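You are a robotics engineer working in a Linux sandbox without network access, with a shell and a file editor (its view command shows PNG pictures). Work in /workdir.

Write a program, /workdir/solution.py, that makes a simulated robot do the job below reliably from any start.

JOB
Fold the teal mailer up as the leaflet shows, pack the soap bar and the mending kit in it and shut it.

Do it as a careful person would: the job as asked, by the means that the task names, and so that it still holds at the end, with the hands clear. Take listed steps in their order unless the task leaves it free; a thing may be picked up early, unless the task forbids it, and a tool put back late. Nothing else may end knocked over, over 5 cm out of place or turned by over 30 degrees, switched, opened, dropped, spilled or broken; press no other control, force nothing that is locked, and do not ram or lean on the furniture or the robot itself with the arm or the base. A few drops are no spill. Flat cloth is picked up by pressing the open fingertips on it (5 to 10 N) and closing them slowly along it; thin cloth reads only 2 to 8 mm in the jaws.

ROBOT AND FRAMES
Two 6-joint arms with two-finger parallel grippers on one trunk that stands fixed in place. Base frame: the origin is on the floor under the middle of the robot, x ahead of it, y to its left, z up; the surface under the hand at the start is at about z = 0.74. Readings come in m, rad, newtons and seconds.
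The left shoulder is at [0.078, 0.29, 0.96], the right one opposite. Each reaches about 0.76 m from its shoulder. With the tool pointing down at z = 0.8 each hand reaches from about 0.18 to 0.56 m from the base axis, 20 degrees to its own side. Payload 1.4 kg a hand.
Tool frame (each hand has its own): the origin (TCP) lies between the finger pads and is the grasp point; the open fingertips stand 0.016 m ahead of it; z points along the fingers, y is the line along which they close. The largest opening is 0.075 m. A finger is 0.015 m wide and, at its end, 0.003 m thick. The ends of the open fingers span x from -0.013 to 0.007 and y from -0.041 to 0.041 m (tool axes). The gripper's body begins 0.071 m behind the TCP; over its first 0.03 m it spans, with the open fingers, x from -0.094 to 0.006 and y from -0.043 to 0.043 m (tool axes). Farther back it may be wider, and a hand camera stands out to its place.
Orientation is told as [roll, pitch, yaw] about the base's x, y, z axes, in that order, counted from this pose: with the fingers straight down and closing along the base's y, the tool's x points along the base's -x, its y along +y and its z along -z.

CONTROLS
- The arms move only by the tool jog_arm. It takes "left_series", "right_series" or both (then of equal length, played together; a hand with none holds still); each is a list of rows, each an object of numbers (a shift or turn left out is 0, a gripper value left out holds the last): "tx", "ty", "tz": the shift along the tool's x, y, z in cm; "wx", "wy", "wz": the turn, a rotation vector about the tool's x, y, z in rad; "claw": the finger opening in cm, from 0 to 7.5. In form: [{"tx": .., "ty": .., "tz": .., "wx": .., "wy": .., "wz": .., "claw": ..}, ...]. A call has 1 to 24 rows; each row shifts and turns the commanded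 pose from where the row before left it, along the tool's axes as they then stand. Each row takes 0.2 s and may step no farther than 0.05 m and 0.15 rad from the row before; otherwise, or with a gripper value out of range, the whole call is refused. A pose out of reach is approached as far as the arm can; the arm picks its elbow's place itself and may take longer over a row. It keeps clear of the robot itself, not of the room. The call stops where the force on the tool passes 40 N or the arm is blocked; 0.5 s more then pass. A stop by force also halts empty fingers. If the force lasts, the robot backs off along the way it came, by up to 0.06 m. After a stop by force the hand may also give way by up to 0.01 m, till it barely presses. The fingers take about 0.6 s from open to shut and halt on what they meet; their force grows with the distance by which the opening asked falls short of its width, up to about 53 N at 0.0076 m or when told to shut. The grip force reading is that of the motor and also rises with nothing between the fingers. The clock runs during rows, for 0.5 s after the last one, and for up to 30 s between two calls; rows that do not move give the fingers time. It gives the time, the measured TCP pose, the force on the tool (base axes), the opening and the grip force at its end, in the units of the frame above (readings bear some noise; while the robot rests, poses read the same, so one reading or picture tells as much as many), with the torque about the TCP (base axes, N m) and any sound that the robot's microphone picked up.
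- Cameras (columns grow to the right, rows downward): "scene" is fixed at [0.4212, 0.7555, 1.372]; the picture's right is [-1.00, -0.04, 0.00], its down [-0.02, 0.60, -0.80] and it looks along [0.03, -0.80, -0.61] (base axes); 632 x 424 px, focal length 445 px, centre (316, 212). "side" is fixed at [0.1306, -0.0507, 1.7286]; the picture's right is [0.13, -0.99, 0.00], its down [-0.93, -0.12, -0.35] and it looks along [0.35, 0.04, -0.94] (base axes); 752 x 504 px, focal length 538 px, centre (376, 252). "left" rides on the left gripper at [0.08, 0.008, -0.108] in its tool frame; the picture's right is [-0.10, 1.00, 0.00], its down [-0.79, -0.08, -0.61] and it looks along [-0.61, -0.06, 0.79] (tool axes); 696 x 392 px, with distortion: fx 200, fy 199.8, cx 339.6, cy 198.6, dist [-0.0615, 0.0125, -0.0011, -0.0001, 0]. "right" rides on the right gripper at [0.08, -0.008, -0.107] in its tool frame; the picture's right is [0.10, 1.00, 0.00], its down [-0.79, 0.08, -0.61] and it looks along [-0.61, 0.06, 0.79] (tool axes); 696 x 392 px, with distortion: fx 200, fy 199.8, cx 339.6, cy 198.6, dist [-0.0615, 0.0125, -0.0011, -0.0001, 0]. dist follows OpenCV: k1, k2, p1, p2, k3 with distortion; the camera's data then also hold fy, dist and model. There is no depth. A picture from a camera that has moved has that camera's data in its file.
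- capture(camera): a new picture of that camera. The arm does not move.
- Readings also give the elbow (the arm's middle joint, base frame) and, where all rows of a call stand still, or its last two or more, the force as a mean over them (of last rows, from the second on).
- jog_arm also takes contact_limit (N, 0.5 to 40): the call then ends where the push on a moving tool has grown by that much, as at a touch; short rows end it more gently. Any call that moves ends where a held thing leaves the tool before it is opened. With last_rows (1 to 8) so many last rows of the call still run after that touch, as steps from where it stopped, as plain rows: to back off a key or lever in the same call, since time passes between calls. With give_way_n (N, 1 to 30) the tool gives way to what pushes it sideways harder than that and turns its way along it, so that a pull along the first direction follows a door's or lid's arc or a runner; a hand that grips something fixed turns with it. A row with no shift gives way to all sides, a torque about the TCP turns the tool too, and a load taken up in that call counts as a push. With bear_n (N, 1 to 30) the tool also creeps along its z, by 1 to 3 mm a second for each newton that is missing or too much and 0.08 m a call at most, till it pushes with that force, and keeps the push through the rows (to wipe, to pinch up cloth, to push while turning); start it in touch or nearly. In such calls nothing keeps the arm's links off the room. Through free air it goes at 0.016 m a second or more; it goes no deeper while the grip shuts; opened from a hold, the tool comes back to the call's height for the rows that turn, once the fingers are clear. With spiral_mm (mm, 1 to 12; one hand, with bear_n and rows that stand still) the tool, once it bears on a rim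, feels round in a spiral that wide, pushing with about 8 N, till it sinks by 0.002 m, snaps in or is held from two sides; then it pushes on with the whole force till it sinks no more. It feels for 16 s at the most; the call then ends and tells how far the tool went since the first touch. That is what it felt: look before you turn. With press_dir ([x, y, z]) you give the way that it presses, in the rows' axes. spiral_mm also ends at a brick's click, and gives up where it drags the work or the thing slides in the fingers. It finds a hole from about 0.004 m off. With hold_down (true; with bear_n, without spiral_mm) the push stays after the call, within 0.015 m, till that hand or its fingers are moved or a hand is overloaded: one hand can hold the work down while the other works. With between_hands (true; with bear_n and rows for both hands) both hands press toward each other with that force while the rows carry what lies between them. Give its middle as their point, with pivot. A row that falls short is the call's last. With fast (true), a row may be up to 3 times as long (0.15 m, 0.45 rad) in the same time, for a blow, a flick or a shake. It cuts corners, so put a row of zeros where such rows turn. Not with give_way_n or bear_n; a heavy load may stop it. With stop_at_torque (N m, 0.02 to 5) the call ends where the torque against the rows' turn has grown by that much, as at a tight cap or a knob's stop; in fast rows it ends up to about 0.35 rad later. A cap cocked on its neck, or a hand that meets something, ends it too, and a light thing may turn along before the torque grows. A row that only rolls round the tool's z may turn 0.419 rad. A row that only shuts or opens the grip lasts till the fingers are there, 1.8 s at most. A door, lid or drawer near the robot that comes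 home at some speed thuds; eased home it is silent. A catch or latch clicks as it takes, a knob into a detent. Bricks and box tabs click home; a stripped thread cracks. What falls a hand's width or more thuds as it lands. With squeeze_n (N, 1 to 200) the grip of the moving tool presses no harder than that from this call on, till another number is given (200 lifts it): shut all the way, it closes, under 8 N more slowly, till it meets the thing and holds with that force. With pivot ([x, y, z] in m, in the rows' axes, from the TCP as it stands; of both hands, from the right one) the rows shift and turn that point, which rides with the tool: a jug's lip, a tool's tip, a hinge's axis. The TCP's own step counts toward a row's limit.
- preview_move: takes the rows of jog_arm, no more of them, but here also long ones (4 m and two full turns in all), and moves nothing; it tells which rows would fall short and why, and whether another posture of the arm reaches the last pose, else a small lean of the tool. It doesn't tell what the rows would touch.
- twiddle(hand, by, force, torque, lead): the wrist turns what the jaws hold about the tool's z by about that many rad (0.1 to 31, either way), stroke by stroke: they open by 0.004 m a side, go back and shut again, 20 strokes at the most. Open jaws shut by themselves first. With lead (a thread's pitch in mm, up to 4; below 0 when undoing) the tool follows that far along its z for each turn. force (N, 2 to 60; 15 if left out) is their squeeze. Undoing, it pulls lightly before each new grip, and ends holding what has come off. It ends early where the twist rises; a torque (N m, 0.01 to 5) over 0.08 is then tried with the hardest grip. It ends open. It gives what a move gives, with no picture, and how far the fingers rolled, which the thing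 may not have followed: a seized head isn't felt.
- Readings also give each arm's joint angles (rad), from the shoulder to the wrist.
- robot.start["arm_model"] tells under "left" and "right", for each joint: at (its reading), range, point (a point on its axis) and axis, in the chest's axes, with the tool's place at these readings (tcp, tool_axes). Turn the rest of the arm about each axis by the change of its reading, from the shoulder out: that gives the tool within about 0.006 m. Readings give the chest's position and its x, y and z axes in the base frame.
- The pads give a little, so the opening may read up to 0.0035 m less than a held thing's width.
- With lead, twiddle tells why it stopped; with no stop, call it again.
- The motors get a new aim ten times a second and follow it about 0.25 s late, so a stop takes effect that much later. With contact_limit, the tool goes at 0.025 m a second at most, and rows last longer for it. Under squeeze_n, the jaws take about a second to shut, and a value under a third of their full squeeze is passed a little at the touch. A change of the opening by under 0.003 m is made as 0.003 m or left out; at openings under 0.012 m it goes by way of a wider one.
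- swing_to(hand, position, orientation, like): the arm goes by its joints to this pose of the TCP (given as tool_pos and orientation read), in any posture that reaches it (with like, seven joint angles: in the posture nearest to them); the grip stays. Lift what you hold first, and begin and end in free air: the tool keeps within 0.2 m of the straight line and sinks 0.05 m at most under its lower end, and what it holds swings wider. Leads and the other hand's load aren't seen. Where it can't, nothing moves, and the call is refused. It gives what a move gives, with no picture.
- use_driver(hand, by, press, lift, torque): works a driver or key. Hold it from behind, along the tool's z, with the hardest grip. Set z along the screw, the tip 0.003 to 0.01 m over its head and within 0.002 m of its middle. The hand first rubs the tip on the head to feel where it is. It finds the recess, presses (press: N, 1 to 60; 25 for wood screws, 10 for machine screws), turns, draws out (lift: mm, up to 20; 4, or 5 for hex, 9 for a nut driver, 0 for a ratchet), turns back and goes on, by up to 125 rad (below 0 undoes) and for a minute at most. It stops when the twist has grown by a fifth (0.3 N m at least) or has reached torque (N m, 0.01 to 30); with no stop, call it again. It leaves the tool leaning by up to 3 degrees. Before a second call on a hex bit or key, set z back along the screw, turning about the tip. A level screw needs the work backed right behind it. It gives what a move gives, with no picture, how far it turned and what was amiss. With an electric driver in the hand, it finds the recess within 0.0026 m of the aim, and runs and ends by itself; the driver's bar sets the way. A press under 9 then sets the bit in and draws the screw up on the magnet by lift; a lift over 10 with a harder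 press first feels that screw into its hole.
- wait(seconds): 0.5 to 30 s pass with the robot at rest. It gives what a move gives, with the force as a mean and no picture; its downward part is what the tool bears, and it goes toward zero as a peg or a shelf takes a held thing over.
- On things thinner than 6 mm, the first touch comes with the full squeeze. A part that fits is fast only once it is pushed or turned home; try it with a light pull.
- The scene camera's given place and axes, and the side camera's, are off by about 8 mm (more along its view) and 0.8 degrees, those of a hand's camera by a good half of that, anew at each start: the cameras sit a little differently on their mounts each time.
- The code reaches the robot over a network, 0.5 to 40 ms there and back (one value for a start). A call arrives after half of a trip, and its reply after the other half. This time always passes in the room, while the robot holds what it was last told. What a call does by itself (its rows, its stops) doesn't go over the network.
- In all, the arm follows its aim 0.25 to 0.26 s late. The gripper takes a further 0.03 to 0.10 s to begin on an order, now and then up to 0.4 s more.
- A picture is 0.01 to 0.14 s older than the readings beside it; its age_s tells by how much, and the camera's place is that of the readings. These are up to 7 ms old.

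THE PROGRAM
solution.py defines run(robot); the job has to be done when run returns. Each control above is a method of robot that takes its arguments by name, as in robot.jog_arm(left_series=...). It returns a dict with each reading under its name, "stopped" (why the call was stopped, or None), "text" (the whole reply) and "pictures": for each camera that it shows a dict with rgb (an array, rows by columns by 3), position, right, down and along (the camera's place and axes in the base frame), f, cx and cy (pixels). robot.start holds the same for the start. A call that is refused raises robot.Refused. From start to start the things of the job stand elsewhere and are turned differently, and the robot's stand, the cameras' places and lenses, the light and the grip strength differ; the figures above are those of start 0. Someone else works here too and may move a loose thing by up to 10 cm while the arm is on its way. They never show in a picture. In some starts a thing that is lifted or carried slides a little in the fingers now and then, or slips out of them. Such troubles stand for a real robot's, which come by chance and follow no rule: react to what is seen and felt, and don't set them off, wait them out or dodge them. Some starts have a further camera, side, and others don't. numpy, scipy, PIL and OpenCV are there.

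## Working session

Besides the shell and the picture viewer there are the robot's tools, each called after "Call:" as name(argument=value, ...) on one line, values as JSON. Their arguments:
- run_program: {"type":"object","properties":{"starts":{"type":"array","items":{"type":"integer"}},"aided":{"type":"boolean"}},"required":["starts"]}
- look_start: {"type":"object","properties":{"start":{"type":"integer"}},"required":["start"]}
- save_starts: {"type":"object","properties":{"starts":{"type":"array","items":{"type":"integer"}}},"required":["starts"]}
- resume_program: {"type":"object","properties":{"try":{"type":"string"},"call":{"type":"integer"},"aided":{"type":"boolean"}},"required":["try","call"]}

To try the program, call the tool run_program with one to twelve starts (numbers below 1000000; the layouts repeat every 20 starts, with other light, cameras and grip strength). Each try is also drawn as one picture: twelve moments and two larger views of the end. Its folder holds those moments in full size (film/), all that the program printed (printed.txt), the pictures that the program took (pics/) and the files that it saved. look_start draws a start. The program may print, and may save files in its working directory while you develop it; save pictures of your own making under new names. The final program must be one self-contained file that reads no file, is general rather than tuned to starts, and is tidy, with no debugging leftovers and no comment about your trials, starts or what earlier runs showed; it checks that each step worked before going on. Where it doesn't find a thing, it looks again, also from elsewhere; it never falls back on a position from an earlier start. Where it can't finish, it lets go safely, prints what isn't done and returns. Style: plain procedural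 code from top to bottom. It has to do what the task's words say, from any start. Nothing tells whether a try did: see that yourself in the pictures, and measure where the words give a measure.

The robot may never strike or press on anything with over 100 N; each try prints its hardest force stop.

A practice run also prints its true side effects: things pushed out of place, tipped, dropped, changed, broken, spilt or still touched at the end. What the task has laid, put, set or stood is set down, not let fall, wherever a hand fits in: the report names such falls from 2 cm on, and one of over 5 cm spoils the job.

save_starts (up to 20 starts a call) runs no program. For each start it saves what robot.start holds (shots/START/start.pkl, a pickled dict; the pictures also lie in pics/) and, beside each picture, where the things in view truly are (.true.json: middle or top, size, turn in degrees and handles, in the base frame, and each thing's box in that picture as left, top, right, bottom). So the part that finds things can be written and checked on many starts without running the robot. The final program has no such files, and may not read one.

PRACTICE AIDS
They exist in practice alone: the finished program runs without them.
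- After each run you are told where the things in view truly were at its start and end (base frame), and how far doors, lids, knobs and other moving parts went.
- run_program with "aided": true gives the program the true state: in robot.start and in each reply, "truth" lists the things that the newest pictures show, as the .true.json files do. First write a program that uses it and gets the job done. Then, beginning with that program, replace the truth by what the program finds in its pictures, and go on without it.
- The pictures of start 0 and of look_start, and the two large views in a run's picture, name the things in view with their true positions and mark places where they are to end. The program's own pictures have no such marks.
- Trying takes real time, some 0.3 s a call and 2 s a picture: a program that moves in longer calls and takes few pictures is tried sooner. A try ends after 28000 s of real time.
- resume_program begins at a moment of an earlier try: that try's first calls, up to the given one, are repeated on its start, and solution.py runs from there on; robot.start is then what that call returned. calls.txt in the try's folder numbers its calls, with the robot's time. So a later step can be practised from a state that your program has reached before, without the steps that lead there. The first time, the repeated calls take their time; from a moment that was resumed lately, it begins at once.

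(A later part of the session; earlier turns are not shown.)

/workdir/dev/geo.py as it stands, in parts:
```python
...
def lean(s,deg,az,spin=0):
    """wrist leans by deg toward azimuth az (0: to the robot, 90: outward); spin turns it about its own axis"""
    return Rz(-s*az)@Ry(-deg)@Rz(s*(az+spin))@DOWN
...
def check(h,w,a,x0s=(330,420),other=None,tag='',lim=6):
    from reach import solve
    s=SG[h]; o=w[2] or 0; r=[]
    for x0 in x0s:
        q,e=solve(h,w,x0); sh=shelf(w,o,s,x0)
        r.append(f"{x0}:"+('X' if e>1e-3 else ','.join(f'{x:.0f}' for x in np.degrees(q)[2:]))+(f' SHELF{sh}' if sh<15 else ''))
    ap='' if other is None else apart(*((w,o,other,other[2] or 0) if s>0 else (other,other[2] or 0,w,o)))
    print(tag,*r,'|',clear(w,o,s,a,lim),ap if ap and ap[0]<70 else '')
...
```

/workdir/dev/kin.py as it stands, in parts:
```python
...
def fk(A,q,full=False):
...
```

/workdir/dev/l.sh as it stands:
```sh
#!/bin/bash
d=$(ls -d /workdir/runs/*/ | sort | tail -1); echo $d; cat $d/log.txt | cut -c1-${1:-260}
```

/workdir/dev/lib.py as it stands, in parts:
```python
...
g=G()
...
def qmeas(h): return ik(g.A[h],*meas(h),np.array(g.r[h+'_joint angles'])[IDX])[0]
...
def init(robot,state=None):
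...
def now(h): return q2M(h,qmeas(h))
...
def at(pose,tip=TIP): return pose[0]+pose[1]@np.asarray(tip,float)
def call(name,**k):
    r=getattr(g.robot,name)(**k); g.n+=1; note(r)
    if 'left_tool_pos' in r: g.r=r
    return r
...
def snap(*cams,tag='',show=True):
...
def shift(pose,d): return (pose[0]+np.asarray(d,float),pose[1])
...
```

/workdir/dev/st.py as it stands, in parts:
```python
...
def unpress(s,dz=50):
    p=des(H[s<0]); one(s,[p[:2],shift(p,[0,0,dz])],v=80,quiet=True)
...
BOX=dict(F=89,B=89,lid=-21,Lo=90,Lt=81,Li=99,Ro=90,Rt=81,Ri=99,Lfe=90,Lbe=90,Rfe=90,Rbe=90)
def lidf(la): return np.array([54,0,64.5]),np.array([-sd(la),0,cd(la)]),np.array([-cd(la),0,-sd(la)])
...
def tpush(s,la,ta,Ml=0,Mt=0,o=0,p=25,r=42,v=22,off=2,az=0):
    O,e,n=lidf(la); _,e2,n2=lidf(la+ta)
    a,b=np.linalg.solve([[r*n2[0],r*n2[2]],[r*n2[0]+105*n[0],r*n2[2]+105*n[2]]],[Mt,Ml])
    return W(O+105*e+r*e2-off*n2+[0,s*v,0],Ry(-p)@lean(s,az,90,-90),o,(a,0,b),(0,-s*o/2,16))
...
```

View /workdir/v/m0.png

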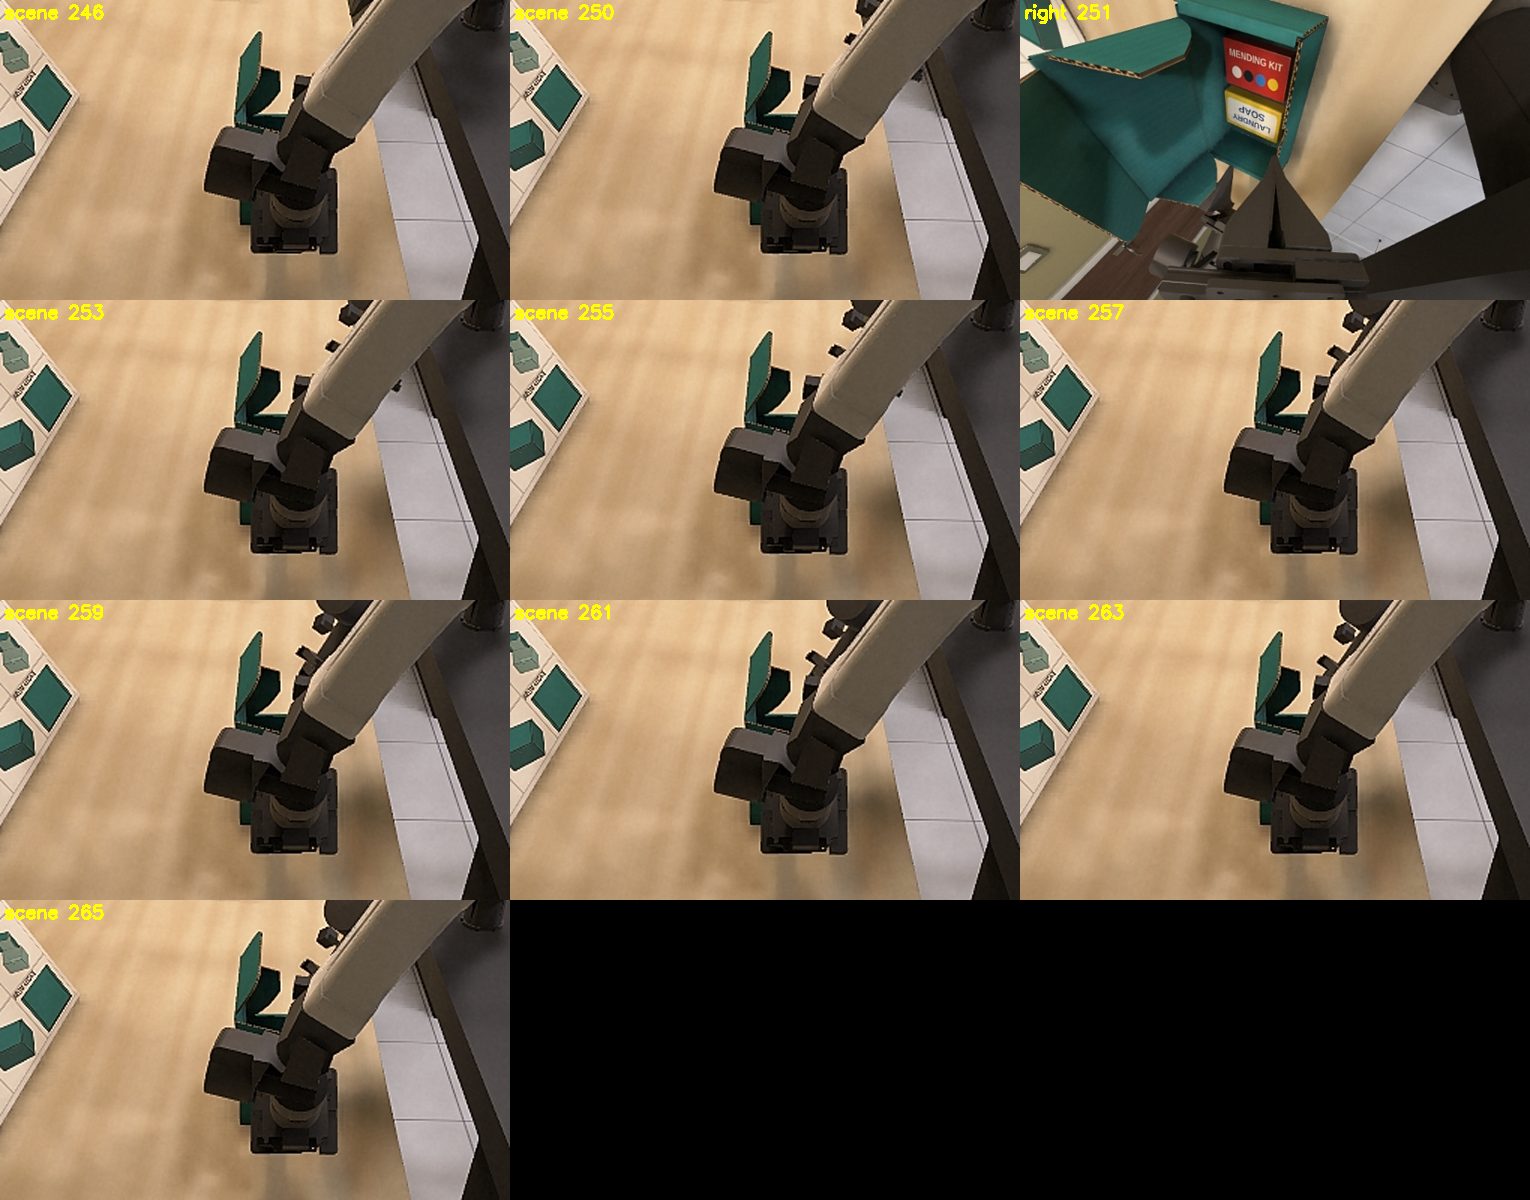

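```bash
cd /workdir; cat runs/071_start0/log.txt | cut -c1-200| sed -E 's/ [LR](o|t|i|fe|be)=[0-9]+//g'; cat dev/fric.py dev/fric2.py; cd dev; cat > fric3.py <<'E'
from lib import *
import glob
X={h:[] for h in H}; seen=set()
for f in sorted(glob.glob('/workdir/runs/0[2-9]*/state_*.pkl')):
    st=pickle.load(open(f,'rb'))
    if 'qd' not in st: continue
    for k in st: setattr(g,k,st[k])
    for h in H:
        if abs(g.F[h]).max()>0: continue
        key=tuple(np.round(g.q[h],4))
        if key in seen: continue
        seen.add(key); q=qmeas(h)
        if at(now(h))[2]<75: continue
        p,R,J,pt,fr=fk(g.A[h],q,True); ax=J[3:].T
        ms=[(1,(pt[1]+pt[2])/2,0.9),(2,(pt[2]+pt[3])/2,0.9),(3,pt[3],0.4),(4,pt[4],0.4),(5,p+R@[-0.04,0,-0.11],0.9)]
        tg=[sum(ax[i]@np.cross(c-pt[i],[0,0,-9.81*m]) for k,c,m in ms if k>=i) for i in range(6)]
        X[h].append(np.r_[np.degrees(g.q[h]-q),g.b[h]/DEAD,tg])
np.set_printoptions(precision=3)
for h in H:
    A=np.array(X[h]); print(h,len(A))
    for i in range(6):
        y,s,t=A[:,i],A[:,6+i],A[:,12+i]; 
        from scipy.optimize import least_squares as L
        B=np.c_[s,t,s*abs(t),np.ones(len(s))]; r=L(lambda c:B@c-y,np.zeros(4),loss='soft_l1',f_scale=0.1)
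        print(i,r.x,'tg',t.mean().round(1),t.std().round(1),'res p50/p90',np.percentile(abs(r.fun),(50,90)),'now',np.percentile(abs(y-s*np.degrees(DEAD[i])),(50,90)))
E
python fric3.py
```

```text
(28, 'body/g1') (58, 'body/f1')
#231 over R60,-41,196 e-1,-1,-1 F0,0,0 o49.9 | F=90 B=89 lid=-3 Lw=92 Rw=92 B+lid~86 | b 1,0,1 y-1 t0
#232 pinch R60,-40,194 e-1,0,-4 F0,0,0 o2.1 | F=90 B=89 lid=-2 Lw=92 Rw=92 B+lid~87 | b 1,0,1 y-1 t0
#233 t20 R57,-42,194 e-6,-2,-2 F3,2,-1 o2.1 | F=90 B=89 lid=-2 tuck=12 Lw=92 Rw=92 B+lid~87 | b 1,0,1 y-1 t0
#234 t45 R49,-43,189 e-3,-3,-2 F4,2,-1 o2.1 | F=90 B=88 lid=-2 tuck=39 Lw=92 Rw=92 B+lid~87 | b 1,0,1 y-1 t0
#235 t70 R45,-43,178 e1,-3,-3 F4,1,0 o2.1 | F=90 B=88 lid=-4 tuck=66 Lw=92 Rw=92 B+lid~85 | b 1,0,1 y-1 t0
#236 t86 R43,-43,171 e1,-3,-3 F4,1,0 o2.1 | F=90 B=88 lid=-4 tuck=83 Lw=92 Rw=92 B+lid~84 | b 1,0,1 y-1 t0
#237 snap scene  F=90 B=88 lid=-4 tuck=83 Lw=92 Rw=92 B+lid~84 | b 1,0,1 y-1 t0
#238 back R33,-42,186 e-1,-2,-4 F1,1,-1 o2.1 | F=90 B=90 lid=3 tuck=43 Lw=92 Rw=92 B+lid~92 | b 1,0,1 y-1 t0
#239 open R34,-41,192 e0,-1,2 F1,1,-1 o30.1 | F=90 B=90 lid=3 tuck=41 Lw=92 Rw=92 B+lid~92 | b 1,0,1 y-1 t0
#241 snap scene  F=90 B=90 lid=3 tuck=41 Lw=92 Rw=92 B+lid~92 | b 1,0,1 y-1 t0
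import sys,glob,re; sys.path.insert(0,'/workdir/dev')
from lib import *
np.set_printoptions(precision=2)
rows=[]
for run in ('008','012','013','017','018','019','020'):
    fs=sorted(glob.glob(f'/workdir/runs/{run}_start0/state_*.pkl'),key=lambda f:int(re.findall(r'state_(\d+)',f)[0]))
    prev=None
    for f in fs:
        st=pickle.load(open(f,'rb'))
        for k in KEEP: setattr(g,k,st[k])
        if prev:
            for h in H:
                d=g.q[h]-prev[h]
                if abs(d).max()>1e-3 and h=='left':
                    qm=qmeas(h); qr=np.array(g.r[h+'_joint angles'])[IDX]
                    print(run,g.n,'dq',np.degrees(d).round(0),'err',np.degrees(qm-g.q[h]),'rd',np.degrees(qr-qm).round(1),'F',g.r[h+'_wrist_force'])
        prev=dict(g.q)
import sys,glob,re; sys.path.insert(0,'/workdir/dev')
from lib import *
np.set_printoptions(precision=2)
for run,n,h in (('008',12,'left'),('008',12,'right'),('008',18,'right'),('008',21,'right'),('009',23,'right'),('009',27,'right'),('012',19,'right'),('012',20,'right'),('012',27,'left'),('012',30,'left'),('012',30,'right'),('020',18,'right'),('020',19,'right'),('020',30,'right'),('020',33,'right')):
    st=pickle.load(open(f'/workdir/runs/{run}_start0/state_{n}.pkl','rb'))
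    for k in KEEP: setattr(g,k,st[k])
    qm=qmeas(h); J=fk(g.A[h],qm,True)[2]; t=J.T@np.r_[g.r[h+'_wrist_force'],g.r[h+'_ft_torque']]; e=qm-g.q[h]
    print(run,n,h[0],'e',np.degrees(e),'t',t,'k',(t/e).round(0))
left 49
0 [ 0.281 -0.008  0.    -0.058] tg 0.0 0.0 res p50/p90 [0.098 0.763] now [0.15  0.651]
1 [ 0.425  0.032  0.036 -0.296] tg 9.2 1.7 res p50/p90 [0.194 6.349] now [0.198 6.432]
2 [-0.15   0.134  0.152 -0.672] tg 5.2 0.4 res p50/p90 [0.184 0.743] now [0.214 0.715]
3 [ 0.494  0.532 -0.22  -0.185] tg 0.4 0.3 res p50/p90 [0.288 1.967] now [0.221 2.284]
4 [ 0.474 -0.156  0.343 -0.036] tg 0.2 0.2 res p50/p90 [0.137 3.531] now [0.217 3.533]
5 [ 0.322  0.522  0.649 -0.051] tg -0.0 0.0 res p50/p90 [0.156 0.618] now [0.146 0.717]
right 66
0 [ 0.213 -0.121 -0.     0.038] tg 0.0 0.0 res p50/p90 [0.067 0.164] now [0.069 0.181]
1 [ 0.441 -0.003  0.029  0.111] tg 8.2 1.9 res p50/p90 [0.146 0.309] now [0.227 0.535]
2 [ 0.269  0.036  0.05  -0.234] tg 5.1 0.6 res p50/p90 [0.184 0.378] now [0.22  0.506]
3 [ 0.549 -0.194 -0.248  0.034] tg 0.6 0.3 res p50/p90 [0.214 0.702] now [0.226 0.732]
4 [ 0.457 -0.22   0.219 -0.011] tg 0.2 0.2 res p50/p90 [0.113 0.406] now [0.173 0.47 ]
5 [ 0.32  -7.174  0.327 -0.021] tg -0.0 0.0 res p50/p90 [0.162 0.387] now [0.194 0.42 ]
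```

```bash
cd /workdir; cat > solution.py <<'E'
import sys; sys.path.insert(0,'/workdir/dev')
from st import *
def run(robot):
    init(robot,('075_start0',245)); s=-1
    Mt=lambda t:9.3*min(t-26,0.35*t+7.8); Ml=lambda l:9.9*min(l,0.35*l+7.8)
    Q=lambda l,t,k=1,**kw:tpush(s,l,t,k*Ml(l),k*Mt(t),az=20,v=10,r=45,**kw)
    go(right=[shift(Q(-12,30,0,p=12),[-60,0,50]),shift(Q(-12,30,0,p=12),[0,0,40]),Q(-12,30,0,p=12)],tag='behind')
    go(right=[Q(l,t,k,p=p) for l,t,k,p in((0,33,0,12),(10,36,.7,15),(20,38,.8,20),(35,40,.9,25))],v=50,tag='35')
    go(right=[Q(l,t) for l,t in((45,43),(50,46))],v=50,tag='50'); snap('scene','right')
    for t in(70,85,100,115): go(right=[Q(51,t-8),Q(51,t)],v=30,tag=f't{t}'); snap('right')
    for l,t in((58,115),(64,110),(68,104)): go(right=Q(l,t),v=30,tag=f'l{l}'); snap('right')
    snap('scene','left')
E
```

```text
(no output)
```

Call:
resume_program(try="075_start0", call=245, aided=true)

```text
start 0: the program ran to its end; ended at 462 s after 21 calls; force stops 0; side effects: mailer left side is still touched; mailer left roll is still touched; mailer flap is still touched; picture: runs/076_start0/film.png
truly, at the start (base frame, m): teal mailer middle [0.369, -0.019, 0.741], turned -100.0 degrees; soap bar middle [0.449, 0.33, 0.749], turned 41.0 degrees; teal mailer inside top [0.373, -0.02, 0.743], turned -100.0 degrees; mending kit middle [0.491, -0.334, 0.749], turned -180.0 degrees; teal mailer right outer wall middle [0.347, -0.137, 0.741], turned to -0.0 degrees (shut 90.0, open 0.0); teal mailer right front ear middle [0.266, -0.111, 0.741], turned to -0.0 degrees (shut 90.0, open 0.0); teal mailer right wall top middle [0.341, -0.171, 0.741], turned to 0.0 degrees (shut 90.0, open 0.0); teal mailer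 right inner wall middle [0.335, -0.205, 0.741], turned to 0.0 degrees (shut 90.0, open 0.0); teal mailer left front ear middle [0.306, 0.103, 0.741], turned to -0.0 degrees (shut 90.0, open 0.0); teal mailer right back ear middle [0.432, -0.141, 0.741], turned to 0.0 degrees (shut 90.0, open 0.0); teal mailer front wall middle [0.285, -0.004, 0.741], turned to 0.0 degrees (shut 90.0, open 0.0); teal mailer left wall top middle [0.397, 0.133, 0.741], turned to 0.0 degrees (shut 90.0, open 0.0); teal mailer left outer wall middle [0.391, 0.099, 0.741], turned to -0.0 degrees (shut 90.0, open 0.0); teal mailer left inner wall middle [0.403, 0.167, 0.741], turned to 0.0 degrees (shut 90.0, open 0.0); teal mailer back wall middle [0.453, -0.035, 0.741], turned to -0.0 degrees (shut 90.0, open 0.0); teal mailer right lid wing middle [0.518, -0.148, 0.741], turned to 0.0 degrees (shut 90.0, open 0.0)
truly, at the end (base frame, m): teal mailer middle [0.402, -0.002, 0.741], turned -91.0 degrees; soap bar middle [0.409, 0.026, 0.752], turned -1.0 degrees; teal mailer inside top [0.406, -0.002, 0.743], turned -91.0 degrees; mending kit middle [0.406, -0.035, 0.752], turned -180.0 degrees; teal mailer left wall top middle [0.403, 0.082, 0.805], turned to 81.0 degrees (shut 90.0, open 0.0); teal mailer left outer wall middle [0.403, 0.086, 0.773], turned to 90.4 degrees (shut 90.0, open 0.0); teal mailer left lid wing middle [0.419, 0.074, 0.847], turned to 92.1 degrees (shut 90.0, open 0.0); teal mailer left inner wall middle [0.403, 0.079, 0.774], turned to 98.2 degrees (shut 90.0, open 0.0); teal mailer lid middle [0.44, -0.003, 0.854], turned to 18.5 degrees (shut 90.0, open 0.0); teal mailer left back ear middle [0.433, 0.082, 0.772], turned to 90.2 degrees (shut 90.0, open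 0.0); teal mailer right lid wing middle [0.418, -0.079, 0.847], turned to 91.4 degrees (shut 90.0, open 0.0); teal mailer right wall top middle [0.401, -0.088, 0.805], turned to 82.2 degrees (shut 90.0, open 0.0); teal mailer tuck flap middle [0.396, -0.002, 0.904], turned to 71.8 degrees (shut 90.0, open 0.0); teal mailer front wall middle [0.348, -0.002, 0.773], turned to 89.6 degrees (shut 90.0, open 0.0); teal mailer right inner wall middle [0.401, -0.084, 0.774], turned to 97.1 degrees (shut 90.0, open 0.0); teal mailer right front ear middle [0.371, -0.087, 0.772], turned to 89.5 degrees (shut 90.0, open 0.0)
truly, parts that move: teal mailer right outer wall turns from 90 (shut) to 0 (open) degrees: -0 at the start, -0 to 89.6 on the way, 89.6 at the end; teal mailer right front ear turns from 90 (shut) to 0 (open) degrees: -0 at the start, -0 to 89.5 on the way, 89.5 at the end; teal mailer right wall top turns from 90 (shut) to 0 (open) degrees: 0 at the start, 0 to 82.2 on the way, 82.2 at the end; teal mailer right inner wall turns from 90 (shut) to 0 (open) degrees: 0 at the start, 0 to 97.3 on the way, 97.1 at the end; teal mailer left front ear turns from 90 (shut) to 0 (open) degrees: -0 at the start, -0 to 90 on the way, 90 at the end; teal mailer right back ear turns from 90 (shut) to 0 (open) degrees: 0 at the start, 0 to 89.5 on the way, 89.5 at the end; teal mailer front wall turns from 90 (shut) to 0 (open) degrees: 0 at the start, 0 to 89.6 on the way, 89.6 at the end; teal mailer left wall top turns from 90 (shut) to 0 (open) degrees: 0 at the start, 0 to 81 on the way, 81 at the end
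```

```bash
cd /workdir; dev/l.sh 230 | sed -E 's/ [LR](o|t|i|fe|be)=[0-9]+//g'
```

```text
/workdir/runs/076_start0/
#246 behind R61,-10,208 e-2,0,-3 F0,0,0 | F=90 B=89 lid=-2 tuck=33 Lw=92 Rw=91 B+lid~87 | b 2,0,1 y-1 t0
#247 35 R-44,-15,163 e5,-5,-1 F-1,0,-1 | F=90 B=91 lid=31 tuck=49 Lw=92 Rw=91 B+lid~122 | b 2,0,1 y-1 t0
#248 50 R-61,-15,129 e10,-5,0 F0,0,-1 | F=90 B=91 lid=43 tuck=63 Lw=92 Rw=91 B+lid~135 | b 2,0,1 y-1 t0
#250 snap scene right  F=90 B=91 lid=43 tuck=63 Lw=92 Rw=91 B+lid~135 | b 2,0,1 y-1 t0
#251 t70 R-55,-17,110 e12,-7,1 F2,0,-2 | F=90 B=91 lid=46 tuck=85 Lw=92 Rw=91 B+lid~138 | b 2,0,1 y-1 t0
#252 snap right  F=90 B=91 lid=46 tuck=85 Lw=92 Rw=91 B+lid~138 | b 2,0,1 y-1 t0
#253 t85 R-46,-17,103 e14,-7,3 F3,0,-2 | F=90 B=91 lid=47 tuck=102 Lw=92 Rw=91 B+lid~137 | b 2,0,1 y-1 t0
#254 snap right  F=90 B=91 lid=47 tuck=102 Lw=92 Rw=91 B+lid~137 | b 2,0,1 y-1 t0
#255 t100 R-26,-17,97 e25,-7,5 F0,-1,2 | F=90 lid=20 tuck=60 Lw=92 Rw=91 B~90 B+lid~110 | b 2,0,1 y-1 t0
#256 snap right  F=90 lid=20 tuck=60 Lw=92 Rw=91 B+lid~110 | b 2,0,1 y-1 t0
#257 t115 R-9,-18,96 e31,-7,8 F1,0,0 | F=90 lid=17 tuck=57 Lw=92 Rw=91 B+lid~107 | b 2,0,1 y-1 t0
#258 snap right  F=90 lid=17 tuck=57 Lw=92 Rw=91 B+lid~107 | b 2,0,1 y-1 t0
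#259 l58 R-5,-15,93 e37,-5,17 F1,0,-1 | F=90 lid=16 tuck=65 Lw=92 Rw=91 B+lid~105 | b 2,0,1 y-1 t0
#260 snap right  F=90 lid=16 tuck=65 Lw=92 Rw=91 B~89 B+lid~105 | b 2,0,1 y-1 t0
#261 l64 R-7,-15,88 e40,-4,22 F1,1,-2 | F=90 lid=16 tuck=69 Lw=92 Rw=91 B~89 B+lid~106 | b 2,0,1 y-1 t0
#262 snap right  F=90 lid=16 tuck=69 Lw=92 Rw=91 B~89 B+lid~106 | b 2,0,1 y-1 t0
#263 l68 R-11,-14,82 e41,-4,22 F0,0,0 | F=90 lid=18 tuck=72 Lw=92 Rw=91 B~89 B+lid~108 | b 2,0,1 y-1 t0
#264 snap right  F=90 lid=18 tuck=72 Lw=92 Rw=91 B+lid~108 | b 2,0,1 y-1 t0
#266 snap scene left  F=90 lid=18 tuck=72 Lw=92 Rw=91 B+lid~108 | b 2,0,1 y-1 t0
```

View /workdir/v/m0.png

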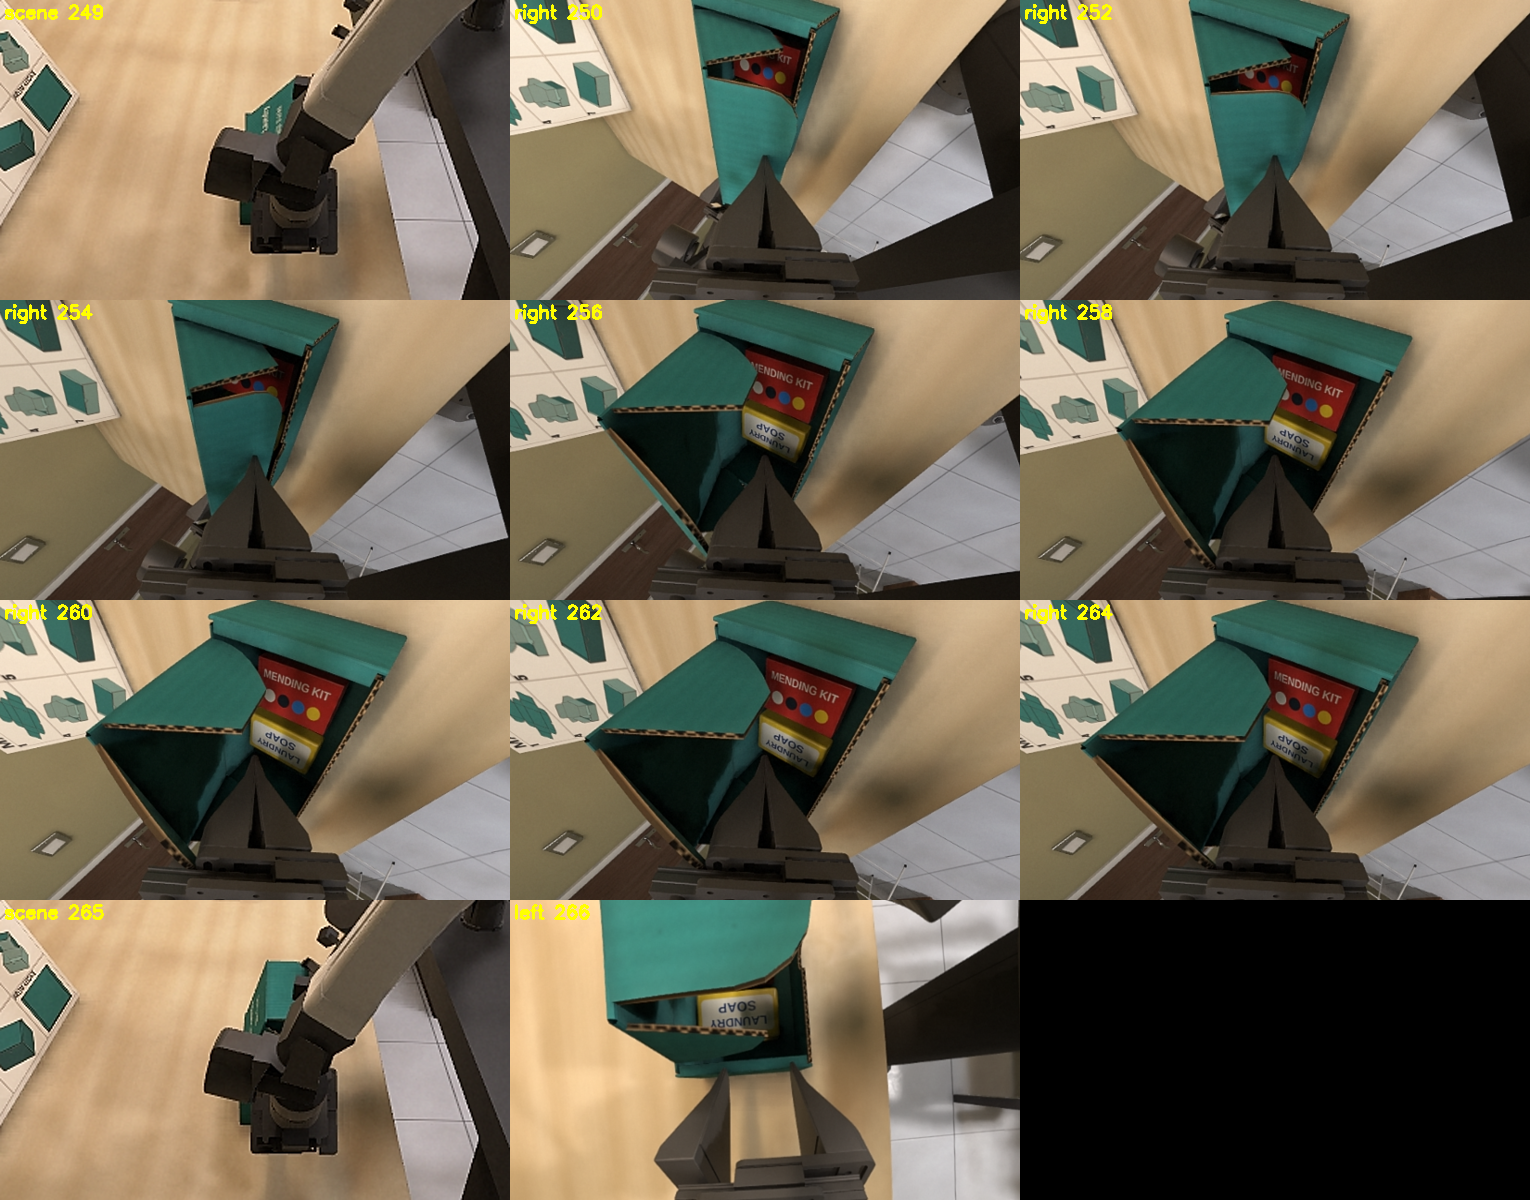

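```bash
cd /workdir; cat > solution.py <<'E'
import sys; sys.path.insert(0,'/workdir/dev')
from st import *
def run(robot):
    init(robot,('075_start0',245)); s=-1
    Mt=lambda t:4.5*min(t-30,0.35*t+7.8); Ml=lambda l:5*min(l,0.35*l+7.8)
    Q=lambda l,t,k=1,**kw:tpush(s,l,t,k*Ml(l),k*Mt(t),az=20,v=10,r=38,**kw)
    go(right=[shift(Q(-12,30,0,p=12),[-60,0,50]),shift(Q(-12,30,0,p=12),[0,0,40]),Q(-12,30,0,p=12)],tag='behind')
    go(right=[Q(l,t,k,p=p) for l,t,k,p in((0,33,0,12),(10,36,.7,15),(20,38,.8,20),(35,42,.9,25))],v=50,tag='35')
    go(right=[Q(l,t) for l,t in((45,48),(50,55))],v=50,tag='50'); snap('right')
    for l,t in((51,70),(52,85),(53,100),(54,112)): go(right=[Q(l,t-7),Q(l,t)],v=30,tag=f't{t}'); snap('right')
    for l,t in((59,112),(64,108),(69,103)): go(right=Q(l,t),v=30,tag=f'l{l}'); snap('right')
    snap('left')
    p=des('right'); go(right=[p[:2],shift(p,[-25,0,10]),shift(p,[-30,0,60])],v=30,tag='off'); snap('right','left')
E
```

```text
(no output)
```

Call:
resume_program(try="075_start0", call=245, aided=true)

```text
start 0: the program ran to its end; ended at 465 s after 22 calls; force stops 0; side effects: mailer left side is still touched; mailer left roll is still touched; picture: runs/077_start0/film.png
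truly, at the start (base frame, m): teal mailer middle [0.369, -0.019, 0.741], turned -100.0 degrees; soap bar middle [0.449, 0.33, 0.749], turned 41.0 degrees; teal mailer inside top [0.373, -0.02, 0.743], turned -100.0 degrees; mending kit middle [0.491, -0.334, 0.749], turned -180.0 degrees; teal mailer right outer wall middle [0.347, -0.137, 0.741], turned to -0.0 degrees (shut 90.0, open 0.0); teal mailer right front ear middle [0.266, -0.111, 0.741], turned to -0.0 degrees (shut 90.0, open 0.0); teal mailer right wall top middle [0.341, -0.171, 0.741], turned to 0.0 degrees (shut 90.0, open 0.0); teal mailer right inner wall middle [0.335, -0.205, 0.741], turned to 0.0 degrees (shut 90.0, open 0.0); teal mailer left front ear middle [0.306, 0.103, 0.741], turned to -0.0 degrees (shut 90.0, open 0.0); teal mailer right back ear middle [0.432, -0.141, 0.741], turned to 0.0 degrees (shut 90.0, open 0.0); teal mailer front wall middle [0.285, -0.004, 0.741], turned to 0.0 degrees (shut 90.0, open 0.0); teal mailer left wall top middle [0.397, 0.133, 0.741], turned to 0.0 degrees (shut 90.0, open 0.0); teal mailer left outer wall middle [0.391, 0.099, 0.741], turned to -0.0 degrees (shut 90.0, open 0.0); teal mailer left inner wall middle [0.403, 0.167, 0.741], turned to 0.0 degrees (shut 90.0, open 0.0); teal mailer back wall middle [0.453, -0.035, 0.741], turned to -0.0 degrees (shut 90.0, open 0.0); teal mailer right lid wing middle [0.518, -0.148, 0.741], turned to 0.0 degrees (shut 90.0, open 0.0)
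truly, at the end (base frame, m): teal mailer middle [0.402, -0.002, 0.741], turned -91.0 degrees; soap bar middle [0.409, 0.026, 0.752], turned -1.0 degrees; teal mailer inside top [0.406, -0.002, 0.743], turned -91.0 degrees; mending kit middle [0.406, -0.035, 0.752], turned 180.0 degrees; teal mailer left wall top middle [0.403, 0.082, 0.805], turned to 81.0 degrees (shut 90.0, open 0.0); teal mailer left lid wing middle [0.414, 0.074, 0.843], turned to 92.1 degrees (shut 90.0, open 0.0); teal mailer left outer wall middle [0.403, 0.086, 0.773], turned to 90.4 degrees (shut 90.0, open 0.0); teal mailer left inner wall middle [0.403, 0.079, 0.774], turned to 98.2 degrees (shut 90.0, open 0.0); teal mailer tuck flap middle [0.385, -0.002, 0.904], turned to 56.7 degrees (shut 90.0, open 0.0); teal mailer lid middle [0.434, -0.003, 0.852], turned to 24.7 degrees (shut 90.0, open 0.0); teal mailer front wall middle [0.348, -0.002, 0.773], turned to 89.5 degrees (shut 90.0, open 0.0); teal mailer right lid wing middle [0.412, -0.079, 0.843], turned to 91.4 degrees (shut 90.0, open 0.0); teal mailer back wall middle [0.456, -0.003, 0.773], turned to 89.9 degrees (shut 90.0, open 0.0); teal mailer right wall top middle [0.401, -0.088, 0.805], turned to 82.4 degrees (shut 90.0, open 0.0); teal mailer right front ear middle [0.371, -0.087, 0.772], turned to 89.5 degrees (shut 90.0, open 0.0); teal mailer right inner wall middle [0.401, -0.084, 0.774], turned to 96.9 degrees (shut 90.0, open 0.0)
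truly, parts that move: teal mailer right outer wall turns from 90 (shut) to 0 (open) degrees: -0 at the start, -0 to 89.6 on the way, 89.6 at the end; teal mailer right front ear turns from 90 (shut) to 0 (open) degrees: -0 at the start, -0 to 89.5 on the way, 89.5 at the end; teal mailer right wall top turns from 90 (shut) to 0 (open) degrees: 0 at the start, 0 to 82.4 on the way, 82.4 at the end; teal mailer right inner wall turns from 90 (shut) to 0 (open) degrees: 0 at the start, 0 to 97.3 on the way, 96.9 at the end; teal mailer left front ear turns from 90 (shut) to 0 (open) degrees: -0 at the start, -0 to -0 on the way, -0 at the end; teal mailer right back ear turns from 90 (shut) to 0 (open) degrees: 0 at the start, 0 to 0 on the way, 0 at the end; teal mailer front wall turns from 90 (shut) to 0 (open) degrees: 0 at the start, 0 to 89.6 on the way, 89.5 at the end; teal mailer left wall top turns from 90 (shut) to 0 (open) degrees: 0 at the start, 0 to 81 on the way, 81 at the end
```

```bash
cd /workdir; dev/l.sh 230 | sed -E 's/ [LR](o|t|i|fe|be)=[0-9]+//g' | grep -v snap
```

```text
/workdir/runs/077_start0/
#246 behind R64,-10,201 e-2,0,-3 F0,0,0 | F=90 B=89 lid=-2 tuck=33 Lw=92 Rw=91 B+lid~87 | b 2,0,1 y-1 t0
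#247 35 R-37,-11,165 e6,-1,4 F-1,0,1 | F=90 B=91 lid=29 tuck=50 Lw=92 Rw=91 B+lid~120 | b 2,0,1 y-1 t0
#248 50 R-55,-11,128 e8,-1,4 F0,0,-1 | F=90 B=91 lid=43 tuck=69 Lw=92 Rw=91 B+lid~134 | b 2,0,1 y-1 t0
#250 t70 R-55,-13,114 e6,-3,2 F2,0,-3 | F=90 B=91 lid=47 tuck=79 Lw=92 Rw=91 B+lid~138 | b 2,0,1 y-1 t0
#252 t85 R-51,-13,105 e5,-3,2 F3,0,-3 | F=90 lid=49 tuck=91 Lw=92 Rw=91 B+lid~140 | b 2,0,1 y-1 t0
#254 t100 R-42,-13,96 e7,-3,2 F3,0,-2 | F=90 lid=46 tuck=110 Lw=92 Rw=91 B+lid~136 | b 2,0,1 y-1 t0
#256 t112 R-26,-14,93 e16,-4,3 F-1,-1,3 | F=90 lid=21 tuck=57 Lw=92 Rw=91 B+lid~110 | b 2,0,1 y-1 t0
#258 l59 R-24,-14,88 e20,-4,7 F0,0,0 | F=90 lid=21 tuck=58 Lw=92 Rw=91 B~89 B+lid~110 | b 2,0,1 y-1 t0
#260 l64 R-26,-14,82 e22,-4,9 F0,0,0 | F=90 lid=21 tuck=62 Lw=92 Rw=91 B+lid~111 | b 2,0,1 y-1 t0
#262 l69 R-28,-14,75 e23,-4,10 F-1,0,1 | F=90 lid=23 tuck=67 Lw=92 Rw=91 B~89 B+lid~112 | b 2,0,1 y-1 t0
#265 off R-80,-10,127 e1,0,2 F0,0,1 | F=90 B=90 lid=25 tuck=57 Lw=92 Rw=91 B+lid~115 | b 2,0,1 y-1 t0
```

View /workdir/v/m0.png

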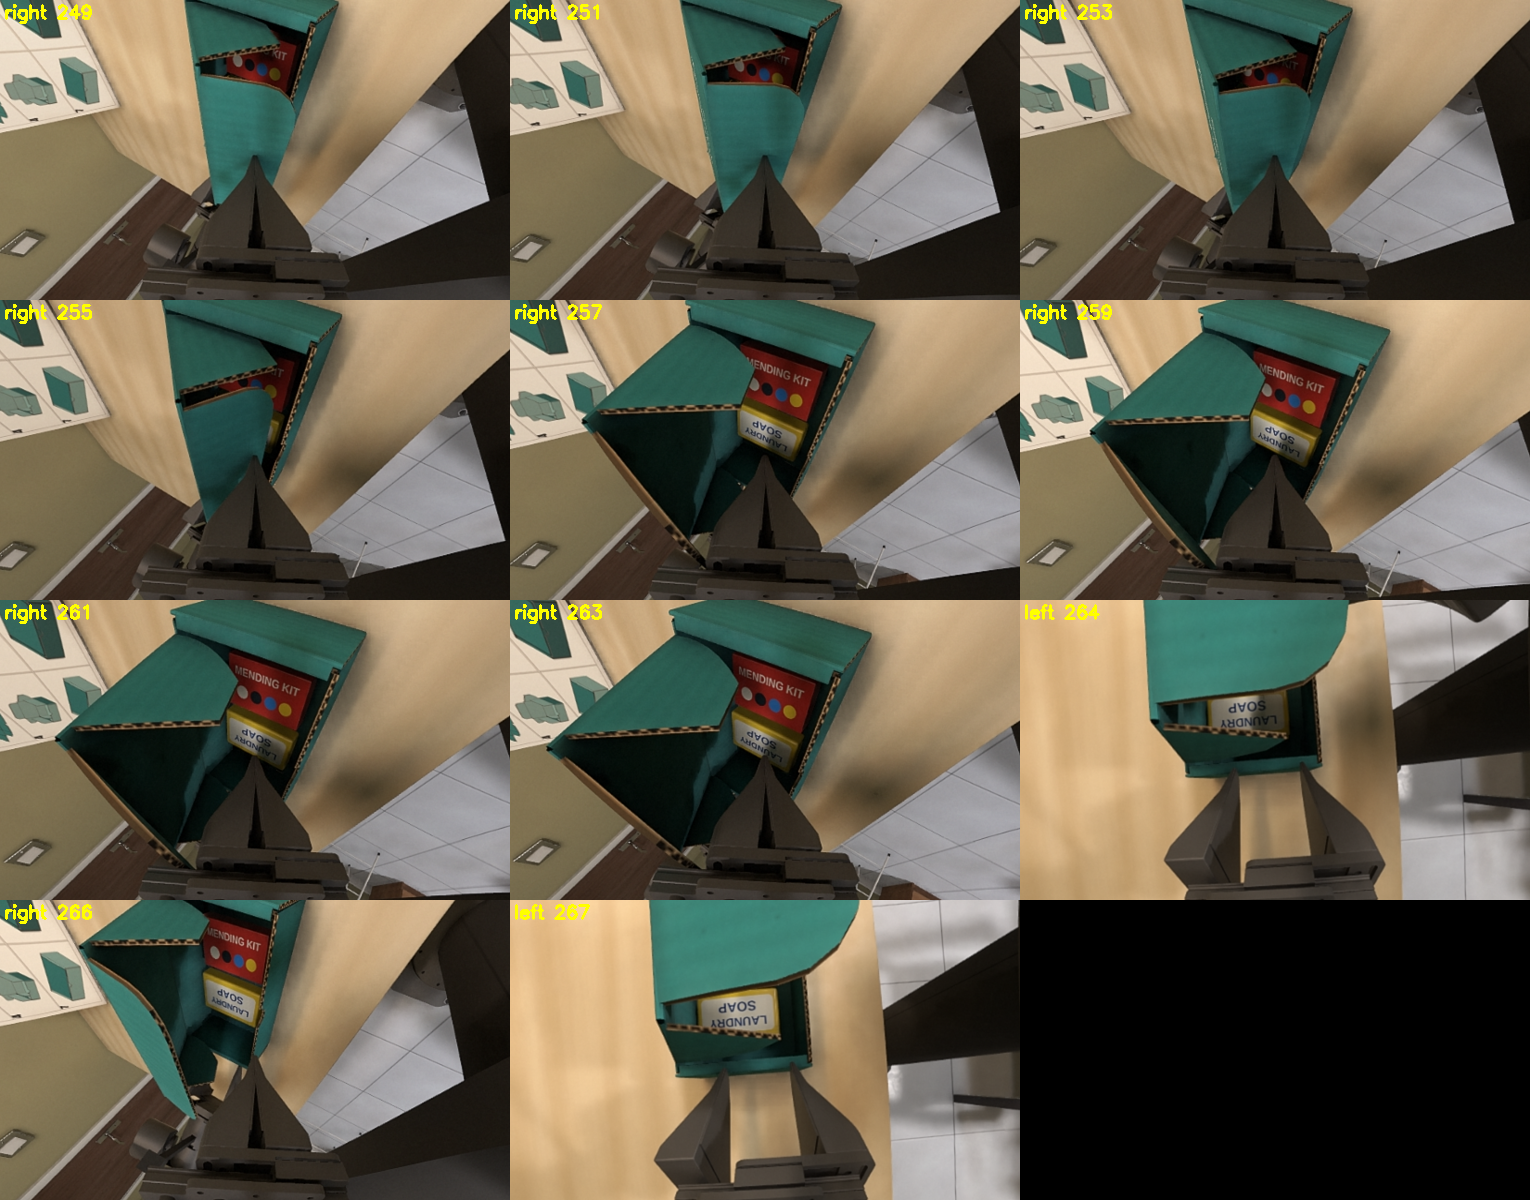

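```bash
cd /workdir/dev; cat >> st.py <<'E'
def lpush(s,la,F=0,r=75,v=42,off=2,az=35,p=8):
    O,e,n=lidf(la); return W(O+r*e-off*n+[0,s*v,0],Ry(-p)@lean(s,az,90,-90),0,F*n,(4,0,16))
E
cat > r9.py <<'E'
from st import *
B=dict(BOX,Lw=92,Rw=92)
for la,ta in((30,45),(45,60),(52,80),(52,115),(68,100),(90,90)):
    hp=lpush(1,la); check('left',hp,dict(B,lid=la,tuck=ta),(400,),other=tpush(-1,la,ta,az=20,v=10,r=38),tag=f'{la},{ta}')
E
python r9.py; cd /workdir; cat > solution.py <<'E'
import sys; sys.path.insert(0,'/workdir/dev')
from st import *
def run(robot):
    init(robot,('071_start0',241)); s=-1
    unpress(1,80)
    go(left=W([-10,170,140],lean(1,35,90,-90),0),right=W([-20,-60,260],Ry(-12)@lean(-1,20,90,-90),0),quiet=True)
    Mt=lambda t:4.5*min(t-30,0.35*t+7.8); Ml=lambda l:7*min(l,0.35*l+7.8)
    Q=lambda l,t,k=1,**kw:tpush(s,l,t,k*Ml(l),k*Mt(t),az=20,v=10,r=36,**kw)
    def Qn(l,t):
        p=Q(l,t,0); return W(at(p),p[1],0,lidf(l+t)[2]*Mt(t)/36)
    go(right=[shift(Q(-12,30,0,p=12),[0,0,40]),Q(-12,30,0,p=12)],tag='behind')
    go(right=[Q(l,t,k,p=p) for l,t,k,p in((0,33,0,12),(10,36,.7,15),(20,40,.8,20),(35,48,.9,25),(42,60,1,25))],v=50,tag='42'); snap('scene')
    go(left=[lpush(1,25,v=120),lpush(1,25)],tag='over'); 
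    go(left=[lpush(1,42),lpush(1,52,1)],right=[Q(42,60),Qn(52,66)],v=30,tag='52'); snap('right')
    for l,t,f in((53,85,1.5),(53,100,2),(53,116,3)): go(left=lpush(1,l,f),right=[Qn(l,t-7),Qn(l,t)],v=30,tag=f't{t}'); snap('right')
    for l,t in((59,114),(64,108),(69,103)): go(left=lpush(1,l,3),right=Qn(l,t),v=30,tag=f'l{l}'); snap('right')
    p=des('right'); go(right=[p[:2],shift(p,[-25,0,10]),shift(p,[-30,-40,60])],v=30,tag='off'); snap('left')
    for l,f in((80,5),(90,7),(91,10)): go(left=[lpush(1,l-4,f),lpush(1,l,f)],v=30,tag=f'l{l}')
    go(left=[lpush(1,90),shift(lpush(1,90),[0,0,50])],v=30,tag='up'); snap('scene'); call('wait',seconds=20); snap('scene','right')
E
```

```text
30,45 400:103,29,64,-57 | f/lid -3, g/lid -1, f/tuck 1, g/tuck -1 (4, 'body/body')
45,60 400:109,25,64,-55 | f/lid -3, g/lid 3 (3, 'body/body')
52,80 400:111,23,65,-55 | f/lid -2, g/lid 5 (2, 'body/body')
52,115 400:111,23,65,-55 | f/lid -2, g/lid 5 (-13, 'body/body')
68,100 400:116,18,65,-54 | f/lid -2 (-7, 'body/body')
90,90 400:120,11,65,-53 | f/lid -1 (-4, 'body/body')
```

Call:
resume_program(try="071_start0", call=241, aided=true)

```text
start 0: the program ran to its end; ended at 486 s after 30 calls; force stops 0; side effects: mailer lid is still touched; picture: runs/078_start0/film.png
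truly, at the start (base frame, m): teal mailer middle [0.369, -0.019, 0.741], turned -100.0 degrees; soap bar middle [0.449, 0.33, 0.749], turned 41.0 degrees; teal mailer inside top [0.373, -0.02, 0.743], turned -100.0 degrees; mending kit middle [0.491, -0.334, 0.749], turned -180.0 degrees; teal mailer right outer wall middle [0.347, -0.137, 0.741], turned to -0.0 degrees (shut 90.0, open 0.0); teal mailer right front ear middle [0.266, -0.111, 0.741], turned to -0.0 degrees (shut 90.0, open 0.0); teal mailer right wall top middle [0.341, -0.171, 0.741], turned to 0.0 degrees (shut 90.0, open 0.0); teal mailer right inner wall middle [0.335, -0.205, 0.741], turned to 0.0 degrees (shut 90.0, open 0.0); teal mailer left front ear middle [0.306, 0.103, 0.741], turned to -0.0 degrees (shut 90.0, open 0.0); teal mailer right back ear middle [0.432, -0.141, 0.741], turned to 0.0 degrees (shut 90.0, open 0.0); teal mailer front wall middle [0.285, -0.004, 0.741], turned to 0.0 degrees (shut 90.0, open 0.0); teal mailer left wall top middle [0.397, 0.133, 0.741], turned to 0.0 degrees (shut 90.0, open 0.0); teal mailer left outer wall middle [0.391, 0.099, 0.741], turned to -0.0 degrees (shut 90.0, open 0.0); teal mailer left inner wall middle [0.403, 0.167, 0.741], turned to 0.0 degrees (shut 90.0, open 0.0); teal mailer back wall middle [0.453, -0.035, 0.741], turned to -0.0 degrees (shut 90.0, open 0.0); teal mailer right lid wing middle [0.518, -0.148, 0.741], turned to 0.0 degrees (shut 90.0, open 0.0)
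truly, at the end (base frame, m): teal mailer middle [0.431, 0.012, 0.741], turned -72.0 degrees; soap bar middle [0.426, 0.043, 0.752], turned 17.0 degrees; mending kit middle [0.444, -0.019, 0.752], turned -161.0 degrees; teal mailer tuck flap middle [0.368, -0.009, 0.855], turned to 31.4 degrees (shut 90.0, open 0.0); teal mailer left lid wing middle [0.403, 0.083, 0.81], turned to 92.1 degrees (shut 90.0, open 0.0); teal mailer lid middle [0.438, 0.014, 0.83], turned to 59.4 degrees (shut 90.0, open 0.0); teal mailer left wall top middle [0.404, 0.093, 0.805], turned to 81.0 degrees (shut 90.0, open 0.0); teal mailer left inner wall middle [0.406, 0.089, 0.775], turned to 98.2 degrees (shut 90.0, open 0.0); teal mailer front wall middle [0.38, -0.005, 0.773], turned to 90.1 degrees (shut 90.0, open 0.0); teal mailer left outer wall middle [0.403, 0.096, 0.773], turned to 89.6 degrees (shut 90.0, open 0.0); teal mailer right lid wing middle [0.451, -0.062, 0.81], turned to 91.4 degrees (shut 90.0, open 0.0); teal mailer back wall middle [0.482, 0.028, 0.773], turned to 91.1 degrees (shut 90.0, open 0.0); teal mailer right wall top middle [0.458, -0.069, 0.805], turned to 82.1 degrees (shut 90.0, open 0.0); teal mailer right front ear middle [0.429, -0.079, 0.772], turned to 89.5 degrees (shut 90.0, open 0.0); teal mailer right inner wall middle [0.456, -0.066, 0.774], turned to 97.2 degrees (shut 90.0, open 0.0); teal mailer right outer wall middle [0.459, -0.072, 0.773], turned to 89.6 degrees (shut 90.0, open 0.0)
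truly, parts that move: teal mailer right outer wall turns from 90 (shut) to 0 (open) degrees: -0 at the start, -0 to 89.6 on the way, 89.6 at the end; teal mailer right front ear turns from 90 (shut) to 0 (open) degrees: -0 at the start, -0 to 89.5 on the way, 89.5 at the end; teal mailer right wall top turns from 90 (shut) to 0 (open) degrees: 0 at the start, 0 to 82.1 on the way, 82.1 at the end; teal mailer right inner wall turns from 90 (shut) to 0 (open) degrees: 0 at the start, 0 to 97.3 on the way, 97.2 at the end; teal mailer left front ear turns from 90 (shut) to 0 (open) degrees: -0 at the start, -0 to -0 on the way, -0 at the end; teal mailer right back ear turns from 90 (shut) to 0 (open) degrees: 0 at the start, 0 to 89.5 on the way, 89.5 at the end; teal mailer front wall turns from 90 (shut) to 0 (open) degrees: 0 at the start, 0 to 90.1 on the way, 90.1 at the end; teal mailer left wall top turns from 90 (shut) to 0 (open) degrees: 0 at the start, 0 to 81 on the way, 81 at the end
```

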